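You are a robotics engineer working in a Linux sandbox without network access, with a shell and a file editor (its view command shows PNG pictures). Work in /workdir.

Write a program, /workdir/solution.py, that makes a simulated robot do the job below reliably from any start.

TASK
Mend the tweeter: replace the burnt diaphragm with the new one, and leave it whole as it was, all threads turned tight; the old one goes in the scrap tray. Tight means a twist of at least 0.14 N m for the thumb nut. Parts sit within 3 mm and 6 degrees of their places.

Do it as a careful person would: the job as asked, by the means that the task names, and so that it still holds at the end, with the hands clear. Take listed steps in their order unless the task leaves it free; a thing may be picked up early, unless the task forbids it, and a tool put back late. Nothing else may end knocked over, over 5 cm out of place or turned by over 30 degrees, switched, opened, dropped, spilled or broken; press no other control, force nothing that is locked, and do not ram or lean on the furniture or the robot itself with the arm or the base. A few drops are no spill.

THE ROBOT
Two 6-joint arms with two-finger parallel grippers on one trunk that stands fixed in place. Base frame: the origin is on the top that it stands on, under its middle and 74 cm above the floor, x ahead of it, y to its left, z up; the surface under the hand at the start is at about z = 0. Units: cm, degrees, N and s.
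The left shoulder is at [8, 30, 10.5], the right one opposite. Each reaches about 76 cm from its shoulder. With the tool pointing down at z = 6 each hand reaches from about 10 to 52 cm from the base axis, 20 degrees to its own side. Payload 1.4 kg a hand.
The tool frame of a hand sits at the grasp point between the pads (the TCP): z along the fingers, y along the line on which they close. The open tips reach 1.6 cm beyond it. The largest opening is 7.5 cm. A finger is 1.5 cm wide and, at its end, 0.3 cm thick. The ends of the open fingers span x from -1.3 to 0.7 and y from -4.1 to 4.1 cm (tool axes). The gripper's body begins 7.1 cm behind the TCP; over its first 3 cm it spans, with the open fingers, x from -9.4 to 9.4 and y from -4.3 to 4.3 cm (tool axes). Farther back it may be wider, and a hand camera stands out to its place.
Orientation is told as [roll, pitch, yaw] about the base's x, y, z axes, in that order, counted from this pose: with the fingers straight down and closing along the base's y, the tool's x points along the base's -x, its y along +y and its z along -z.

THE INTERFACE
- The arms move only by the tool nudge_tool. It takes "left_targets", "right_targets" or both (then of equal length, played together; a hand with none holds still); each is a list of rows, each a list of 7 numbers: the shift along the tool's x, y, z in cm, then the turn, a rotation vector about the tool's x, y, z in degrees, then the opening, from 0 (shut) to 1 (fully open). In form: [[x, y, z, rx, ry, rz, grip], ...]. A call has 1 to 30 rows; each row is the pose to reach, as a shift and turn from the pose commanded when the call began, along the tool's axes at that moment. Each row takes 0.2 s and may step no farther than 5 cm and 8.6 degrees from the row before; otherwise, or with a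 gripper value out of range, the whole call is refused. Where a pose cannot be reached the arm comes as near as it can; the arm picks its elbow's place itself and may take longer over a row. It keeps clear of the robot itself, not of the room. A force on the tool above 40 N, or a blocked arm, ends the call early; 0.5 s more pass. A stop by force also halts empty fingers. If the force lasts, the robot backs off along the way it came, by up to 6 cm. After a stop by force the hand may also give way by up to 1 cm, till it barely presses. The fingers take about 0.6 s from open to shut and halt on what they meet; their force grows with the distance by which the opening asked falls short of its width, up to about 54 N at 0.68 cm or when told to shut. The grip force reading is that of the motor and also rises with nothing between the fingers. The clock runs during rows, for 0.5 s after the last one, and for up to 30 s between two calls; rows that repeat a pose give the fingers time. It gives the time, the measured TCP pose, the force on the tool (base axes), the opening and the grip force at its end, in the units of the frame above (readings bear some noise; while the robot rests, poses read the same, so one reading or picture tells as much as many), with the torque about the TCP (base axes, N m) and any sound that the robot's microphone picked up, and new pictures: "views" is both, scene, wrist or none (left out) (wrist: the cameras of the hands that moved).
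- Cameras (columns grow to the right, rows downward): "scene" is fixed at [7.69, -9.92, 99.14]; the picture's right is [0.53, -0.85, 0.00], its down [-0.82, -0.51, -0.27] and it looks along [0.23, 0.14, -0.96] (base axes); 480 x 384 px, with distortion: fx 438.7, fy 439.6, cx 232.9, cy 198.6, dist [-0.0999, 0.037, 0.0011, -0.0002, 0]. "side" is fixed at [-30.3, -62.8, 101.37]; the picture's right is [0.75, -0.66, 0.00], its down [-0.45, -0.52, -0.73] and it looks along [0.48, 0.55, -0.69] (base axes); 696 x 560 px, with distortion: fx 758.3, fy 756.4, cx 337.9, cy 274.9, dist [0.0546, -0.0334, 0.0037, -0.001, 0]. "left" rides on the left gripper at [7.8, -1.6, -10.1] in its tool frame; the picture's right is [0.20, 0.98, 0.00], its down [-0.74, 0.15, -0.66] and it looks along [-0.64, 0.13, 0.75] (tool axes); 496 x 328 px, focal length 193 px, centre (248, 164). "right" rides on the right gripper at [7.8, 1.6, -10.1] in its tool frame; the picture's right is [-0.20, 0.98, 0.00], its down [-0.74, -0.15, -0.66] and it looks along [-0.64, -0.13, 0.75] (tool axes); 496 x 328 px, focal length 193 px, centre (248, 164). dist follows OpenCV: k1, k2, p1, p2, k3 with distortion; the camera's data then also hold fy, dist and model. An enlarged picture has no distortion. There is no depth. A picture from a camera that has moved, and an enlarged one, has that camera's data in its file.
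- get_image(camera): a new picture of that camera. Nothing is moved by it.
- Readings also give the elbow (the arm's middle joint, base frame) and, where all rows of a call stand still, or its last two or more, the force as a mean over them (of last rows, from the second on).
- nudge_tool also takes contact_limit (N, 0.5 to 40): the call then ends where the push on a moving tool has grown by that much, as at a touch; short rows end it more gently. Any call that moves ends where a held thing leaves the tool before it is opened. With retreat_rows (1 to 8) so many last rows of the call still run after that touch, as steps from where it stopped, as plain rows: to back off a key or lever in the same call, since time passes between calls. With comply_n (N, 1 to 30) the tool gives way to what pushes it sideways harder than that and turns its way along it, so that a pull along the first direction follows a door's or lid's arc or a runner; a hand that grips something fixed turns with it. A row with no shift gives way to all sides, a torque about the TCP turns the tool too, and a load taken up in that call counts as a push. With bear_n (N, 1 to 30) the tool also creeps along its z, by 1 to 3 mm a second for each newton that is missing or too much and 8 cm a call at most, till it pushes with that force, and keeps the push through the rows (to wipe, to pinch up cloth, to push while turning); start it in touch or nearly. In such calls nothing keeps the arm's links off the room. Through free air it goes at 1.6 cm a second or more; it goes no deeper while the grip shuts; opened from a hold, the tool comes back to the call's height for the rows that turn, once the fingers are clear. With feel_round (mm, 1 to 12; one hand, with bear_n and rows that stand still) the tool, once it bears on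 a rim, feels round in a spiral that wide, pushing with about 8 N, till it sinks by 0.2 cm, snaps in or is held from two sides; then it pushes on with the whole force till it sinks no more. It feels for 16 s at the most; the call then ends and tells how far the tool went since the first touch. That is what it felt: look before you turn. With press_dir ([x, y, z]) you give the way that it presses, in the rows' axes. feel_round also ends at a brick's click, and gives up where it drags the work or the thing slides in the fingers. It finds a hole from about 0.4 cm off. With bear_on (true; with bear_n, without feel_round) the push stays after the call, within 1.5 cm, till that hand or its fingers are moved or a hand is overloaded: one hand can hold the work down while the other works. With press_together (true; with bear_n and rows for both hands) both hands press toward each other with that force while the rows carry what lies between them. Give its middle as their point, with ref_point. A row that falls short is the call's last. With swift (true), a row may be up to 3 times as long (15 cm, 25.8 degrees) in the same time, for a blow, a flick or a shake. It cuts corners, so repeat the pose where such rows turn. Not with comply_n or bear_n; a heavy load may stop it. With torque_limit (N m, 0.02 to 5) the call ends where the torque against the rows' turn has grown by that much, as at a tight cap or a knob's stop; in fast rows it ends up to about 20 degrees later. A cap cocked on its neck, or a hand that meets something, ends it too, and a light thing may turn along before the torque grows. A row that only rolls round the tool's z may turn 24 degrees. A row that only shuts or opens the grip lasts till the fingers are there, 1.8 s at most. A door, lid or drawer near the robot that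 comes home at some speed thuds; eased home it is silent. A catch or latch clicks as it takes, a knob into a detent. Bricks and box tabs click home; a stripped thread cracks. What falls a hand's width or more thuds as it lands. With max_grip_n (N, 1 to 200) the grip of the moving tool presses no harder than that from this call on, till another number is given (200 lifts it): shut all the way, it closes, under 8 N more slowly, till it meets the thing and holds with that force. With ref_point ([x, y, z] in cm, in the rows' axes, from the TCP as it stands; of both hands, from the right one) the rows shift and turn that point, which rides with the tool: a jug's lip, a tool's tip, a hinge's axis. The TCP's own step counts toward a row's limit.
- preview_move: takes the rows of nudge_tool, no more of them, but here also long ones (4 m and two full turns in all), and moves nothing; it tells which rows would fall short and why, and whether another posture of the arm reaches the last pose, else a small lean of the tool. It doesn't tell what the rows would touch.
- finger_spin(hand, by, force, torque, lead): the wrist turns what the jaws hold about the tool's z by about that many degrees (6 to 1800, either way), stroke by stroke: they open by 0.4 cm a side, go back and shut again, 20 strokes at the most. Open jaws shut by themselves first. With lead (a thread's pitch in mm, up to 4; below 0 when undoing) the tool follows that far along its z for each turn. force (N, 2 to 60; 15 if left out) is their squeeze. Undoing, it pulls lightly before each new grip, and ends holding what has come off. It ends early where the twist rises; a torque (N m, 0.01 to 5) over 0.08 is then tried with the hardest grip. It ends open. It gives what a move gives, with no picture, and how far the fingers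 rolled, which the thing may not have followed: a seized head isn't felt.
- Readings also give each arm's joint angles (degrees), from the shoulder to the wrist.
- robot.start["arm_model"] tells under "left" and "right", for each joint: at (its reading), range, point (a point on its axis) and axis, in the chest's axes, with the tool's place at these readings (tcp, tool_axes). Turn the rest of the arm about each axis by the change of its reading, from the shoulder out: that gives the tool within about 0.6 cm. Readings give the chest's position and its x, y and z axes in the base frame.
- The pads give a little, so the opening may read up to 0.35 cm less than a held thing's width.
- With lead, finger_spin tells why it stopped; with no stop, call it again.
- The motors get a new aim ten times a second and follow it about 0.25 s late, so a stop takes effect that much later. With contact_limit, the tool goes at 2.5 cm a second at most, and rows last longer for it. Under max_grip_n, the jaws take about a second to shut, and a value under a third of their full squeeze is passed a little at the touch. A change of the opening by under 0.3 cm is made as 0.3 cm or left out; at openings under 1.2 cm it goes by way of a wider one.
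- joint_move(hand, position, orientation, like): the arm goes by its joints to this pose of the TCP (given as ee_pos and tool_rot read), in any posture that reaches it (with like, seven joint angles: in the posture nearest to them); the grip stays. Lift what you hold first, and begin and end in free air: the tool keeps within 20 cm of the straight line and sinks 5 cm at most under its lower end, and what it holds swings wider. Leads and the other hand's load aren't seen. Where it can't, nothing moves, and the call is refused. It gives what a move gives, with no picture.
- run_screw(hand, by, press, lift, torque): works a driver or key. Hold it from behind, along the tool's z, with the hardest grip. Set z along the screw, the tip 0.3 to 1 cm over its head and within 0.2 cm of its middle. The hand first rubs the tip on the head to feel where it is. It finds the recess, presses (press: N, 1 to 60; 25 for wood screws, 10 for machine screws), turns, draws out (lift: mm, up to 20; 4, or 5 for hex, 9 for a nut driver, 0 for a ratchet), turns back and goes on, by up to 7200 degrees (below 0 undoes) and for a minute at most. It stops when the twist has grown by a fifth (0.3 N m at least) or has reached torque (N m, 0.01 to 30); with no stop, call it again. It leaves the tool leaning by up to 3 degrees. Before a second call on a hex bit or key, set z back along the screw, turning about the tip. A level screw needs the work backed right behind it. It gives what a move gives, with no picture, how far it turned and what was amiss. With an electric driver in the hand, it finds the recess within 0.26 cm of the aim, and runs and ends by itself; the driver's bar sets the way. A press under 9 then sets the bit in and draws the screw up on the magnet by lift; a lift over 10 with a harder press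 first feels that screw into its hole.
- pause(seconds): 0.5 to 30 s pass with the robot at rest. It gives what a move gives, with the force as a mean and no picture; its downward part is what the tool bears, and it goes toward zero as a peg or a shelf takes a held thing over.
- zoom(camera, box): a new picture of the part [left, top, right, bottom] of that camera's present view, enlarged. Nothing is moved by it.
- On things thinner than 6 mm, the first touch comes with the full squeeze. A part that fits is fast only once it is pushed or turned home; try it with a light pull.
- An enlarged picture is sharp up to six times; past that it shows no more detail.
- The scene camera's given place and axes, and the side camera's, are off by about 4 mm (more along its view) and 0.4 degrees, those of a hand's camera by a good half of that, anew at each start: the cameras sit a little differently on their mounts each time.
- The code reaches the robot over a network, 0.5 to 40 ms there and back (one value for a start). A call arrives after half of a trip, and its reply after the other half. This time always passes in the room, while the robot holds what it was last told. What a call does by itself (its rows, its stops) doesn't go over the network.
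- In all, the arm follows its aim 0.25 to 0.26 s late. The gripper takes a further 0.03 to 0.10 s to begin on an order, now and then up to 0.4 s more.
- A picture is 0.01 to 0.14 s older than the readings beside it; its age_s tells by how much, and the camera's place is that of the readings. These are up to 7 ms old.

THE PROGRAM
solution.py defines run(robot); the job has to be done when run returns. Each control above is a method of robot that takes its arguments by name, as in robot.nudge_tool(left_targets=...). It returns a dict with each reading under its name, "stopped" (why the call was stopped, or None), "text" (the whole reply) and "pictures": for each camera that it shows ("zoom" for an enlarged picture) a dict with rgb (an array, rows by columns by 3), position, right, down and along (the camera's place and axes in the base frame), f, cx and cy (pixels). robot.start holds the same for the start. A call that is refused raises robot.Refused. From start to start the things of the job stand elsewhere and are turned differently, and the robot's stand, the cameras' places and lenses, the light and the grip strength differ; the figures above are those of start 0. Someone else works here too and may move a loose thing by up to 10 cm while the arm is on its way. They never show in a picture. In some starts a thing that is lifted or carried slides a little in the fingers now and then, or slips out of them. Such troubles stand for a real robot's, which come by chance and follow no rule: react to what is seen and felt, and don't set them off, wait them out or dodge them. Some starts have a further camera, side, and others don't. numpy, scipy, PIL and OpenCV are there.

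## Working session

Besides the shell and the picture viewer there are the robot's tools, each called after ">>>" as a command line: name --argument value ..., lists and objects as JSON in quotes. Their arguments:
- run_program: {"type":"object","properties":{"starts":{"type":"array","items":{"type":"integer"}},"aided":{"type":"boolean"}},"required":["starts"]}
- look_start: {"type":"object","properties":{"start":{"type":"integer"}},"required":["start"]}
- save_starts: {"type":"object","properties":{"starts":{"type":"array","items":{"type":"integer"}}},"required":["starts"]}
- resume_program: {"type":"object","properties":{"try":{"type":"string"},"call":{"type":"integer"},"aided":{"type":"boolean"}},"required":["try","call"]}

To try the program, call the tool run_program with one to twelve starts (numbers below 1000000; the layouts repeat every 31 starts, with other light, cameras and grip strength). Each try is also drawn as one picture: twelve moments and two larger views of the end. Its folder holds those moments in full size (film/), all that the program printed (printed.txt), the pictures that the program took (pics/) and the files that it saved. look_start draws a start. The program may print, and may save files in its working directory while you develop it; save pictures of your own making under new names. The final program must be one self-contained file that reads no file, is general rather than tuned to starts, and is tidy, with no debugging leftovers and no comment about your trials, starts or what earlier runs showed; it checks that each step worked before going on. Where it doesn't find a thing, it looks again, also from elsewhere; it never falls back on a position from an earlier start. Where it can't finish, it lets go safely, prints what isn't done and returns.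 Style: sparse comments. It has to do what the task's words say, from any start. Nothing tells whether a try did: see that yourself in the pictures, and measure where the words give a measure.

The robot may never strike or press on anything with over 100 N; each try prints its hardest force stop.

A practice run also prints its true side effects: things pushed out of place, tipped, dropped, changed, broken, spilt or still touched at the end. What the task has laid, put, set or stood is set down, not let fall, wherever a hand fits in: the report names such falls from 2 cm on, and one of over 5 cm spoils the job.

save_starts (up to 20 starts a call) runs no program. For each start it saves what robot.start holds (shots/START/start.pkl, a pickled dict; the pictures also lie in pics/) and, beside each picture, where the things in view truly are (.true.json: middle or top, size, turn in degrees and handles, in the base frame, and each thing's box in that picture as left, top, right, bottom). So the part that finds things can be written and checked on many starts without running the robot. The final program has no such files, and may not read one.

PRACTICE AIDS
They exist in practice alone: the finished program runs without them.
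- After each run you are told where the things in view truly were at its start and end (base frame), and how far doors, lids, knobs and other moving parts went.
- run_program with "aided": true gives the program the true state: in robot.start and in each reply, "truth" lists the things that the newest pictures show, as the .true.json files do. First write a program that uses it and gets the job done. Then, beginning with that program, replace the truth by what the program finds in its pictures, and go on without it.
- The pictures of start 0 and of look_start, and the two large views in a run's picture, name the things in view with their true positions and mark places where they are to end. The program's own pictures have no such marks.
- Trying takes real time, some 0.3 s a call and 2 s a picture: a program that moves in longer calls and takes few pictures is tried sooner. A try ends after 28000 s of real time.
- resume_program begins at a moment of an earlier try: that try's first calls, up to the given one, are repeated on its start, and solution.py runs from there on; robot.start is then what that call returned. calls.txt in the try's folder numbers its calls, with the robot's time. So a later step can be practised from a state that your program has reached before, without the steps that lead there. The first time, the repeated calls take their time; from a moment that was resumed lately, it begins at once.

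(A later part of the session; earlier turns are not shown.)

```bash
cd /workdir; ls; cat mk.sh; wc -l src/*
```

```text
__pycache__
bare.png
blob.sh
dr.py
ed.py
exp
lg.sh
mk.sh
mock.py
mont.py
off.py
pics
pk.py
runs
shots
show.py
sol_021.py
solution.py
src
src_v0
src_v1
src_v2
start0
summ.py
t.py
v
#!/bin/bash
cd /workdir; cat src/a_geo.py src/dev.py src/b_vis.py src/c_arm.py src/d_move.py src/e_parts.py src/f_bench.py src/g_hands.py src/h_job.py exp/guard.py "$@" > solution.py; python3 -m py_compile solution.py
  135 src/a_geo.py
  329 src/b_vis.py
  257 src/c_arm.py
   80 src/d_move.py
   62 src/dev.py
   83 src/e_parts.py
  304 src/f_bench.py
  267 src/g_hands.py
  255 src/h_job.py
 1772 total
```

```bash
cd /workdir; cat src/a_geo.py src/dev.py src/b_vis.py
```

```text
"""Replace the burnt diaphragm of a horn tweeter. Units: cm, degrees, N."""
from itertools import product

import cv2
import numpy as np


class Trouble(Exception):
    """A step that cannot be completed."""


# ---------------------------------------------------------------- poses

def turn(vec):
    return cv2.Rodrigues(np.radians(np.asarray(vec, float)))[0]


def angles(R):
    axis = np.array([R[2, 1] - R[1, 2], R[0, 2] - R[2, 0], R[1, 0] - R[0, 1]]) / 2
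    sin, cos = np.linalg.norm(axis), (np.trace(R) - 1) / 2
    if sin < 1e-6 and cos < 0:
        return np.degrees(cv2.Rodrigues(R)[0].ravel())
    return np.degrees(axis * np.arctan2(sin, cos) / max(sin, 1e-12))


def pose(p=(0, 0, 0), R=None):
    T = np.eye(4)
    T[:3, 3] = p
    if R is not None:
        T[:3, :3] = R
    return T


def inv(T):
    return pose(-T[:3, :3].T @ T[:3, 3], T[:3, :3].T)


def apply(T, points):
    return np.asarray(points, float) @ T[:3, :3].T + T[:3, 3]


def between(A, B):
    """Shift and turn from pose A to pose B, in the outer frame's axes."""
    return np.r_[B[:3, 3] - A[:3, 3], angles(B[:3, :3] @ A[:3, :3].T)]


def moved(T, step):
    step = np.asarray(step, float)
    return pose(T[:3, 3] + step[:3], turn(step[3:]) @ T[:3, :3] if len(step) > 3 else T[:3, :3])


def raised(T, rise):
    return moved(T, [0, 0, rise])


def upright(p, yaw=0.0):
    return pose(p, turn([0, 0, yaw]))


def downward(yaw, lean=0.0):
    """Tool axes with the fingers down, leant forward about the closing line."""
    return turn([0, 0, yaw]) @ turn([0, -lean, 0]) @ np.diag([-1.0, 1, -1])


def yaw_of(T):
    return np.degrees(np.arctan2(-T[0, 1], T[1, 1]))


def heading_of(T):
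    return np.degrees(np.arctan2(T[1, 0] - T[0, 1], T[0, 0] + T[1, 1]))


def tilt_of(T):
    return np.degrees(np.arccos(np.clip(T[2, 2], -1, 1)))


def wrap(angle, period=360.0):
    return (angle + period / 2) % period - period / 2


def length(v):
    return float(np.linalg.norm(v))


class Chain:
    """The joints of one arm."""

    USED = [0, 1, 3, 4, 5, 6]

    def __init__(self, start, side):
        model = start['arm_model'][side]
        chest = pose(start['chest position'], np.array(start['chest axes']).T)
        self.home = np.array(model['at'])[self.USED]
        self.limits = np.array(model['range'])[self.USED]
        self.points = apply(chest, model['point'])[self.USED]
        axes = np.array(model['axis'])[self.USED] @ chest[:3, :3].T
        self.axes = axes / np.linalg.norm(axes, axis=1, keepdims=True)
        self.tool = chest @ pose(model['tcp'], turn(angles(np.array(model['tool_axes']).T)))
        self.foot = self.points[0, :2]

    def links(self, q):
        """Tool pose, and the axis and a point of each joint."""
        T, axes, points = np.eye(4), [], []
        for axis, point, angle in zip(self.axes, self.points, q - self.home):
            axes.append(T[:3, :3] @ axis)
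            points.append(apply(T, point))
            R = turn(axis * angle)
            T = T @ pose(point - R @ point, R)
        return T @ self.tool, np.array(axes), np.array(points)

    def forward(self, q):
        """Tool pose, and its change for each degree of each joint."""
        T, axes, points = self.links(q)
        return T, np.c_[np.radians(np.cross(axes, T[:3, 3] - points)), axes].T

    def solve(self, T):
        q = self.home.copy()
        dx, dy = T[:2, 3] - self.foot
        bearing = np.degrees(np.arctan2(dy, dx))
        q[0] = bearing * np.sign(self.axes[0, 2])
        q[5] = wrap(yaw_of(T) - bearing) * np.sign(self.axes[5, 2])
        for _ in range(25):
            now, J = self.forward(q)
            miss = between(now, T)
            if length(miss) < 0.01:
                return q
            step = np.linalg.solve(J.T @ J + 1e-4 * np.eye(6), J.T @ miss)
            q = q + step * min(1, 20 / np.abs(step).max())
        return None

    def slack(self, q):
        """Degrees left to the nearest joint stop or to a stretched elbow."""
        if q is None:
            return -99.0
        return min((q - self.limits[:, 0]).min(), (self.limits[:, 1] - q).min(), (q[2] - 33) / 2)
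import pickle, time, os
np.set_printoptions(precision=2, suppress=True, linewidth=220)
_LOG=[None]; _N=[0]; _T=[0.0]; _C=[0]
def log(*a):
    if _LOG[0] is None: _LOG[0]=open('log.txt','a')
    print('[%d %.0fs]'%(_C[0],_T[0]),*[('%.2f'%x if isinstance(x,(float,np.floating)) else x) for x in a],file=_LOG[0],flush=True)
def dev_call(rig,name,args):
    o=rig.state; _T[0]=o['time']
    sd=args.get('hand') or ('left' if 'left_targets' in args else 'right')
    known=('time','left_ee','left_tool','left_force','left_ft','left_finger','left_grip','left_joint a','left_elbow','right_ee','right_tool','right_force','right_ft','right_finger','right_grip','right_joint a','right_elbow','chest','left joints allow','right joints allow')
    extra=[l for l in o['text'].split('\n') if not l.startswith(known)]
    a={k:v for k,v in args.items() if k not in ('views','hand') and 'targets' not in k}
    r=args.get(sd+'_targets')
    log('    .',name[:6],sd[0],'' if r is None else '%d>%s'%(len(r),np.array(r[-1])),a or '','p',np.array(o[sd+'_ee_pos']),np.array(o[sd+'_tool_rot']),'F',o[sd+'_force'],'Tz',o[sd+'_ft_torque'][2],'gap',o[sd+'_finger_gap'],o[sd+'_gripper_force'],'q',o[sd+'_joint angles'][4],o[sd+'_joint angles'][6],o['stopped'] or '',' | '.join(extra))
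def snap(view,name,*data):
    im=view.rgb[:,:,::-1].copy(); im[(cv2.morphologyEx(view.hidden,cv2.MORPH_GRADIENT,np.ones((2,2)))>0)]=(255,0,255)
    L=getattr(view,'last',None)
    if L:
        for p,g in zip(L['uv'],L['good']): cv2.circle(im,tuple(int(x) for x in np.clip(p,-1e4,1e4)*16),14,(0,255,0) if g else (0,0,255),-1,cv2.LINE_AA,4)
    _N[0]+=1; fn='s%03d_%s'%(_N[0],name); cv2.imwrite(fn+'.jpg',im)
    if data:
        d=dict(view.__dict__); d.pop('image'); pickle.dump((d,data),open(fn+'.pkl','wb'))
    return fn
class Counted:
    def __init__(s,r): s._r=r; s.start=r.start; s.Refused=r.Refused
    def __getattr__(s,n):
        f=getattr(s._r,n)
        def g(**k):
            _C[0]+=1; return f(**k)
        return g
def truth(rig,*names,cams=('scene','side')):
    out=[]
    for c in cams:
        if c not in rig.lenses: continue
        for t in rig.robot.get_image(camera=c).get('truth',[]):
            if 'centre' in t and any(n in t['name'] for n in names):
                x=(t['name'],t['centre'],t['yaw'],t['tilt'])
                if x not in out: out.append(x)
    log('TRUTH',out); return out
def side_shot(rig,p,r,name):
    for c in ('scene','side'):
        if c in rig.lenses:
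            X=apply(inv(rig.lenses[c].pose),p); snap(rig.enlarge(c,[X-[r,r,0],X+[r,r,0]]),name+c)
def checkpoint(job,tag):
    job.rig.call('pause',seconds=.5)
    f=open('cp_%s_%d.pkl'%(tag,_C[0]),'wb'); Pick(f).dump((job,_C[0],_N[0])); f.close(); log('R checkpoint',tag,_C[0])
def restore(robot,blob):
    import base64, io
    job,_C[0],_N[0]=Unpick(io.BytesIO(base64.b64decode(blob))).load()
    job.rig.robot=Counted(robot); job.rig.state=robot.start; job.rig.call('pause',seconds=.5)
    return job
class Pick(pickle.Pickler):
    def persistent_id(s,o):
        if isinstance(o,type) and o.__name__ in globals() and o.__module__==Pick.__module__: return o.__name__
        if isinstance(o,Counted) or (isinstance(o,dict) and 'left_ee_pos' in o) or (isinstance(o,np.ndarray) and o.size>150000): return 'None'
        for n in ('DIAPHRAGM','NUT','COVER'):
            if o is globals().get(n): return n
class Unpick(pickle.Unpickler):
    def persistent_load(s,n): return globals().get(n)
def dev_step(job):
    if job.tray is not None: checkpoint(job,'s')
def dev_start(job): pass


# ---------------------------------------------------------------- shapes
# A shape is a list of upright cylinders: x, y, radius, bottom, top, material.

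BLUE, BRASS, RED, PLATE, IRON, STEEL, COPPER, SOOT = range(8)
BOARD_Z, PLATE_Z, BOSS_Z, STUD_Z = 1.1, 6.7, 8.9, 10.0
STUDS = np.array([[4.6 * np.cos(a), 4.6 * np.sin(a), 0] for a in np.radians([0, 120, 240])])


def drum(radius, bottom, top, material, bevel=0.0, at=(0, 0, 0)):
    x, y, z = at
    rows = [[x, y, radius, z + bottom + bevel, z + top - bevel, material]]
    if bevel:
        rows.append([x, y, radius - bevel, z + bottom, z + top, material])
    return rows


def lifted(shape, at):
    x, y, z = at
    return (np.array(shape) + [x, y, 0, z, z, 0]).tolist()


def shape_points(shape, n=16):
    a = np.linspace(0, 2 * np.pi, n, endpoint=False)
    return np.array([(x + r * np.cos(k), y + r * np.sin(k), z)
                     for x, y, r, bottom, top, *_ in shape for z in (bottom, top) for k in a])


NUT = drum(0.98, 0.45, 1.4, BRASS, 0.05) + drum(0.65, 0, 0.5, BRASS) + drum(0.3, -0.0005, 1.4005, SOOT)
COVER = (drum(3.825, -0.1, 2.25, BLUE, 0.1) + drum(1.5, 2.2, 3.6, BLUE, 0.1) + drum(3.15, -0.101, 0, SOOT)
         + [row for stud in STUDS for row in drum(0.925, -0.05, 2.2, BLUE, 0.05, stud)])
MAGNET = drum(5.565, PLATE_Z - 0.02, PLATE_Z, PLATE) + drum(5.62, 5.9, 6.6, IRON) + drum(5.88, 3.95, 6.0, IRON, 0.1)
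POSTS = [row for stud in STUDS for row in drum(0.22, PLATE_Z, STUD_Z, STEEL, 0, stud)]
SEAT = drum(2.35, PLATE_Z, PLATE_Z + 0.003, SOOT)
DIAPHRAGM = drum(2.87, 0, 0.89, RED) + drum(2.27, -0.6, 0.1, COPPER) + drum(1.0, 0.5, 1.3, RED)
TRAY = np.array([12.5, 10.5])
TRAY_FLOOR, TRAY_RIM = 0.4, 2.6
TRAY_BOX = np.array([(x * TRAY[0], y * TRAY[1], z) for x in (-0.5, 0.5) for y in (-0.5, 0.5) for z in (0, TRAY_RIM)])
TRAY_WALLS = [[x, y, 0.45, 0, TRAY_RIM, BRASS] for x in np.linspace(-5.9, 5.9, 13) for y in np.linspace(-4.9, 4.9, 11)
              if abs(x) > 5.8 or abs(y) > 4.8]
FINGER_EDGES = [((0.57, 0.67, -0.6), (0.57, 0.33, 1.3), 14), ((0.55, 0.25, 1.6), (0.46, 0.02, 1.6), 4),
                ((0.46, 0, 1.5), (-0.51, 0, 1.5), 8), ((-0.51, 0, 1.5), (-2.03, 0, -0.2), 8)]
FINGER_SLICES = [(1.6, -0.5, 0.57, 0.3), (-0.7, -2.5, 0.6, 0.7), (-5.6, -7.0, 1.3, 2.8)]
PALM = [(x, y, z) for x in (-9.6, -2) for y in (-5.2, 5.2) for z in (-5.6, -9)]
TIP = 1.6


# ---------------------------------------------------------------- vision

CELL = 0.25
GRID = np.dstack(np.mgrid[6:62:CELL, -54:54:CELL])


def tint(image, material):
    """How much each colour looks like that material's."""
    def excess(a, b):
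        return (image[..., a] - image[..., b]) / (image[..., a] + image[..., b] + 20)

    if material == RED:
        return excess(0, 1) - excess(1, 2)
    return excess(2, 0) if material == BLUE else excess(1, 2)


def around(point, radius, height=1.0):
    a = np.linspace(0, 2 * np.pi, 8, endpoint=False)
    return np.asarray(point) + [(radius * np.cos(k), radius * np.sin(k), z) for k in a for z in (-height, height)]


def sample(image, uv, mode=cv2.INTER_LINEAR):
    uv = uv.astype(np.float32)
    return cv2.remap(image, uv[..., 0], uv[..., 1], mode, borderMode=cv2.BORDER_REPLICATE)


def cast(shape, origin, rays):
    """Depth and material (-1 for none) of what each ray meets first."""
    ox, oy = origin[0] - shape[:, 0], origin[1] - shape[:, 1]
    a = (rays[:, :2] ** 2).sum(1, keepdims=True) + 1e-12
    b = rays[:, :1] * ox + rays[:, 1:2] * oy
    disc = b * b - a * (ox * ox + oy * oy - shape[:, 2] ** 2)
    root = np.sqrt(np.maximum(disc, 0))
    dz = np.where(np.abs(rays[:, 2:]) < 1e-9, 1e-9, rays[:, 2:])
    low, high = (shape[:, 3] - origin[2]) / dz, (shape[:, 4] - origin[2]) / dz
    enter = np.maximum((-b - root) / a, np.minimum(low, high))
    leave = np.minimum((-b + root) / a, np.maximum(low, high))
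    depth = np.where((disc > 0) & (enter < leave) & (enter > 0), enter, np.inf)
    first, depth = depth.argmin(1), depth.min(1)
    return depth, np.where(np.isfinite(depth), shape[first, 5], -1).astype(int)


class View:
    """One picture. Poses of shapes are given in the camera's frame."""

    def __init__(self, picture):
        self.rgb = picture['rgb']
        self.size = np.array(self.rgb.shape[1::-1])
        self.f = np.array([picture['f'], picture.get('fy', picture['f'])])
        self.centre = np.array([picture['cx'], picture['cy']]) - 0.5
        self.dist = picture.get('dist')
        axes = np.array([picture['right'], picture['down'], picture['along']], float).T
        u, _, vt = np.linalg.svd(axes)
        self.pose = pose(picture['position'], u @ vt)
        self.image = cv2.GaussianBlur(self.rgb.astype(np.float32), (0, 0), 0.9)
        self.hidden = np.zeros(self.rgb.shape[:2], np.uint8)

    def pixels(self, points):
        xy = points[..., :2] / np.maximum(points[..., 2:], 0.5)
        if self.dist is not None:
            k1, k2, p1, p2, k3 = self.dist
            x, y = xy[..., 0], xy[..., 1]
            r2 = np.minimum(x * x + y * y, 2.0)
            gain = 1 + r2 * (k1 + r2 * (k2 + r2 * k3))
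            xy = np.stack([x * gain + 2 * p1 * x * y + p2 * (r2 + 2 * x * x),
                           y * gain + 2 * p2 * x * y + p1 * (r2 + 2 * y * y)], -1)
        return xy * self.f + self.centre

    def rays(self, uv):
        return np.c_[(uv - self.centre) / self.f, np.ones(len(uv))]

    def shows(self, uv, border=3):
        inside = ((uv >= border) & (uv < self.size - 1 - border)).all(-1)
        col, row = np.moveaxis(np.clip(uv, 0, self.size - 1).astype(int), -1, 0)
        return inside & (self.hidden[row, col] == 0)

    def silhouette(self, points):
        hull = cv2.convexHull(np.int32(np.clip(self.pixels(points), -20000, 20000)))
        return cv2.fillConvexPoly(np.zeros_like(self.hidden), hull, 1)

    def hide(self, points, grow=0.0):
        self.hidden |= self.silhouette((points[:, None] + grow * np.r_[np.eye(3), -np.eye(3)]).reshape(-1, 3))

    def hide_shape(self, shape, T, grow=0.2):
        """Mark a shape that stands at T in the base's frame as hiding what lies behind it."""
        for row in shape:
            self.hide(apply(inv(self.pose) @ T, shape_points([row], 24)), grow)

    def outline(self, shape, T, spacing=5):
        """Points of the shape where the material changes as seen from here."""
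        eye = inv(T)[:3, 3]
        points, tangents, materials = [], [], []
        for x, y, r, bottom, top, material in shape:
            far = length(eye - [x, y, top])
            density = self.f[0] / far / spacing
            a = np.linspace(0, 2 * np.pi, int(np.clip(2 * np.pi * r * density, 8, 200)), endpoint=False)
            for z in (bottom, top):
                points.append(np.c_[x + r * np.cos(a), y + r * np.sin(a), 0 * a + z])
                tangents.append(np.c_[-np.sin(a), np.cos(a), 0 * a])
            aside = np.hypot(eye[0] - x, eye[1] - y)
            n = int((top - bottom) * density * aside / far) if aside > 1.05 * r else 0
            for sign in (-1, 1) if n else ():
                a = np.arctan2(eye[1] - y, eye[0] - x) + sign * np.arccos(r / aside)
                z = bottom + (np.arange(n) + 0.5) / n * (top - bottom)
                points.append(np.c_[0 * z + x + r * np.cos(a), 0 * z + y + r * np.sin(a), z])
                tangents.append(np.tile([0, 0, 1.0], (n, 1)))
            materials += [int(material)] * (sum(map(len, points)) - len(materials))
        P, along, own = np.vstack(points), np.vstack(tangents), np.array(materials)
        X = apply(T, P)
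        keep = self.shows(self.pixels(X)) & (X[:, 2] > 1)
        P, along, own, X = P[keep], along[keep], own[keep], X[keep]
        uv = self.pixels(X)
        along = self.pixels(apply(T, P + 0.001 * along)) - uv
        N = along[:, ::-1] * [1, -1] / (np.linalg.norm(along, axis=1, keepdims=True) + 1e-12)
        (da, ma), (db, mb), (_, ma2), (_, mb2) = [
            cast(shape, eye, self.rays(uv + d * N) @ T[:3, :3]) for d in (0.1, -0.1, 2.5, -2.5)]
        flip = (ma == own) & (mb != own)
        N[flip] *= -1
        inner, outer = np.where(flip, ma, mb), np.where(flip, mb, ma)
        near, behind = np.where(flip, da, db), np.where(flip, db, da)
        keep = ((inner == own) & (outer != own) & (ma == ma2) & (mb == mb2)
                & (np.abs(near - X[:, 2]) < 0.8) & (behind > X[:, 2] - 0.05))
        return P[keep], uv[keep], N[keep], own[keep], outer[keep]

    def edges(self, uv, N, own, outer, reach):
        """Offset along each normal to the likeliest edge, and whether there is one."""
        steps = np.arange(-reach - 3, reach + 4.0)
        line = uv[:, None] + steps[:, None] * N[:, None]
        across = (N[:, ::-1] * [1, -1])[:, None]
        profile = sum(sample(self.image, line + k * across) for k in (-1.5, 0, 1.5)) / 3
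        a, b = (profile[:, :-6] + profile[:, 1:-5]) / 2, (profile[:, 5:-1] + profile[:, 6:]) / 2
        ratio = np.log((a + 20) / (b + 20))
        score = 0.15 * np.linalg.norm(ratio, axis=2) + 0.6 * ratio.std(2)
        for material in (RED, BRASS, BLUE):
            drop = tint(a, material) - tint(b, material)
            if material == RED:
                drop = np.where((own == RED)[:, None], np.maximum(2 * drop, -0.12 * ratio.mean(2)), drop)
            score = np.where(((outer == material) & (own != SOOT))[:, None], -drop, score)
            score = np.where((own == material)[:, None], drop, score)
        score = (np.minimum(score, 0.25) + 0.05 * score) * self.shows(line[:, 3:-3], 2)
        rows = np.arange(len(uv))
        best = (score * (1 - 0.3 * (steps[3:-3] / reach) ** 2)).argmax(1)
        change = a[rows, best] - b[rows, best]
        slope = np.maximum(((profile[:, :-1] - profile[:, 1:]) * change[:, None]).sum(2), 0)
        window = best[:, None] + np.arange(6)
        weight = slope[rows[:, None], window] ** 2 + 1e-9
        return (weight * (steps[window] + 0.5)).sum(1) / weight.sum(1), score[rows, best] > 0.05

    def fit(self, shape, T, spread, reaches, pivot=(0, 0, 0), prior=None):
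        """Pose at which the shape's outline lies on the picture's edges, and the share that does.

        spread: how far it may be from the prior, along and about the shape's axes.
        """
        shape = np.array(shape) - [pivot[0], pivot[1], 0, pivot[2], pivot[2], 0]
        prior = (T if prior is None else prior) @ pose(pivot)
        T = T @ pose(pivot)
        stiffness = 3 / np.asarray(spread, float) ** 2
        share = 0.0
        for reach in reaches:
            P, uv, N, own, outer = self.outline(shape, T)
            if len(P) < 12:
                return T @ inv(pose(pivot)), 0.0
            offset, found = self.edges(uv, N, own, outer, reach)
            coloured = (own <= RED) | ((outer >= 0) & (outer <= RED))
            trust = found * np.where(coloured, 1, 0.2 if reach > 5 else 0.6)
            goal = uv + offset[:, None] * N
            for k in range(4):
                X = apply(T, P)
                miss = ((goal - self.pixels(X)) * N).sum(1)
                g = (np.c_[N, -(N * X[:, :2]).sum(1) / X[:, 2]] * self.f[0] / X[:, 2:]) @ T[:3, :3]
                J = np.c_[g, np.radians(np.cross(P, g))]
                weight = trust / (max(0.7, reach / 3 * 0.8 ** k) ** 2 + miss ** 2)
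                back = between(np.eye(4), inv(T) @ prior)
                step = np.linalg.solve(J.T @ (weight[:, None] * J) + np.diag(stiffness),
                                       J.T @ (weight * miss) + stiffness * back)
                T = T @ pose(step[:3], turn(step[3:]))
            share = (found & (np.abs(miss) < 0.6 * reach)).mean()
            self.last=dict(uv=self.pixels(apply(T,P)),good=found & (np.abs(miss) < .6*reach),miss=miss,found=found,own=own,P=P)  #DEV
        return T @ inv(pose(pivot)), share

    def colour_map(self, material):
        level, gain = {BLUE: (-0.025, 12), BRASS: (0.3, 10), RED: (0.06, 15)}[material]
        values = tint(self.image, material)
        if material == RED:
            level = min(level, np.percentile(cv2.blur(values, (7, 7)) - self.hidden, 98.5) - 0.04)
        return np.clip((values - level) * gain, -1, 1) * (self.hidden == 0)

    def slide(self, shape, T, material, reach, pivot=(0, 0, 0), cell=4):
        """The pose shifted across the view to where the shape covers most of its colour."""
        depth = apply(T, pivot)[2]
        n = int(min(reach * self.f[0] / depth, 300) / cell)
        cols, rows = self.size // cell
        y, x = np.mgrid[-n:rows + n, -n:cols + n]
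        rays = self.rays(np.c_[x.ravel(), y.ravel()] * cell + (cell - 1) / 2) @ T[:3, :3]
        stencil = cast(np.array(shape), inv(T)[:3, 3], rays)[1].reshape(x.shape) == material
        colour = cv2.resize(np.float32(self.colour_map(material)), (cols, rows), interpolation=cv2.INTER_AREA)
        score = cv2.matchTemplate(np.float32(stencil), colour, cv2.TM_CCORR)
        row, col = np.unravel_index(score.argmax(), score.shape)
        return moved(T, np.array([n - col, n - row, 0]) * cell * depth / self.f[0])

    def match(self, shape, guesses, material, reach, spread, pivot, slack=0.5):
        """The best fit, in the base's frame, from poses that are known to within reach at their height."""
        results, eye, camera = [], self.pose[:3, 3], inv(self.pose)
        for guess in guesses:
            middle = apply(guess, pivot)
            T = self.slide(shape, camera @ guess, material, reach, pivot) if reach else camera @ guess
            ray = apply(self.pose @ T, pivot) - eye
            T = camera @ moved(guess, eye + ray * (middle[2] - eye[2]) / min(ray[2], -1) - middle)
            scale = self.f[0] / length(ray)
            reaches = np.geomspace(np.clip(slack * scale, 6, 30), np.clip(0.045 * scale, 3, 6), 7).round().astype(int)
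            results.append(self.fit(shape, T, spread, reaches, pivot))
        T, share = max(results, key=lambda result: result[1])
        self.fit(shape, T, [.001] * 6, reaches[-1:], pivot)  #DEV
        shown = self.shows(self.pixels(apply(T, shape_points(shape)))).mean()
        return self.pose @ T, share * min(1, shown / 0.7)

    def search(self, shape, guesses, material, pivot):
        """Like match, for a thing in any attitude: the best fit is varied for as long as that helps."""
        best = None, -1
        for _ in range(5):
            T, share = self.match(shape, guesses, material, 2.5, [1, 1, 1, 12, 12, 12], pivot)
            if share < best[1] + 0.01:
                break
            best = T, share
            if not 0.35 < share < 0.9:
                break
            guesses = [moved(T @ pose(pivot), [0, 0, z, *tilt]) @ inv(pose(pivot))
                       for z in (-1.2, 0, 1.2) for tilt in 22 * np.r_[np.eye(3), -np.eye(3)]]
        return best

    def from_above(self, z):
        """The picture laid on the bench's grid at this height, and the cells that it shows."""
        X = apply(inv(self.pose), np.dstack([GRID, np.full(GRID.shape[:2], z)]))
        uv = self.pixels(X)
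        return sample(self.image, uv), self.shows(uv) & (X[..., 2] > 2)

    def patches(self, material, z, radii, least):
        """Contrast and place of each ring-shaped patch that stands out in this colour from what is around it."""
        inner, outer, around_it = radii
        image, shown = self.from_above(z)
        shown = np.float32(shown)
        values = np.clip(tint(image, material), {BLUE: -0.3, BRASS: 0.1, RED: -0.03}[material], 0.45) * shown
        steps = np.arange(-int(around_it / CELL) - 5, int(around_it / CELL) + 6) * CELL
        r = np.hypot(*np.meshgrid(steps, steps))
        means, enough = [], True
        for area in np.float32([(r >= inner) & (r <= outer), (r > around_it) & (r < around_it + 1.2)]):
            count = cv2.filter2D(shown, -1, area, borderType=cv2.BORDER_CONSTANT)
            means.append(cv2.filter2D(values, -1, area, borderType=cv2.BORDER_CONSTANT) / np.maximum(count, 1))
            enough = enough & (count > 0.4 * area.sum())
        score, found = (means[0] - means[1]) * enough, []
        while score.max() > least and len(found) < 10:
            cell = np.unravel_index(score.argmax(), score.shape)
            found.append((score[cell], np.r_[GRID[cell], z]))
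            score[np.linalg.norm(GRID - GRID[cell], axis=2) < around_it + 1.2] = 0
        return found

    def fill(self, corners, T, material):
        """The pose, moved on the bench till the box covers most of this colour; how much, and the share that has it."""
        colour, camera = self.colour_map(material), inv(self.pose)

        def inside(T):
            return colour[self.silhouette(apply(camera @ T, corners)) > self.hidden]

        for size in (2, 1, 0.5, 0.2):
            steps = size * np.array([(x, y, 0, 0, 0, yaw) for x in (0, -1, 1) for y in (0, -1, 1) for yaw in (0, -8, 8)])
            for _ in range(8):
                gains = [inside(moved(T, step)).sum() - 8 * np.count_nonzero(step) for step in steps]
                if not np.argmax(gains):
                    break
                T = moved(T, steps[np.argmax(gains)])
        whole = cv2.contourArea(cv2.convexHull(np.float32(self.pixels(apply(camera @ T, corners)))))
        return T, inside(T).sum() / whole, (inside(T) > 0).sum() / max(len(inside(T)), 0.3 * whole)

    def like(self, sample_cells):
        """The cells of the board's level that have the colour of these, and those that are shown."""
        image, shown = self.from_above(BOARD_Z)
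        if (shown & sample_cells).sum() < 100:
            return shown & False, shown & False
        colour = np.dstack([tint(image, BLUE), tint(image, RED)])
        alike = np.abs(colour - np.median(colour[shown & sample_cells], 0)) < [0.09, 0.06]
        return shown & alike.all(2), shown
```

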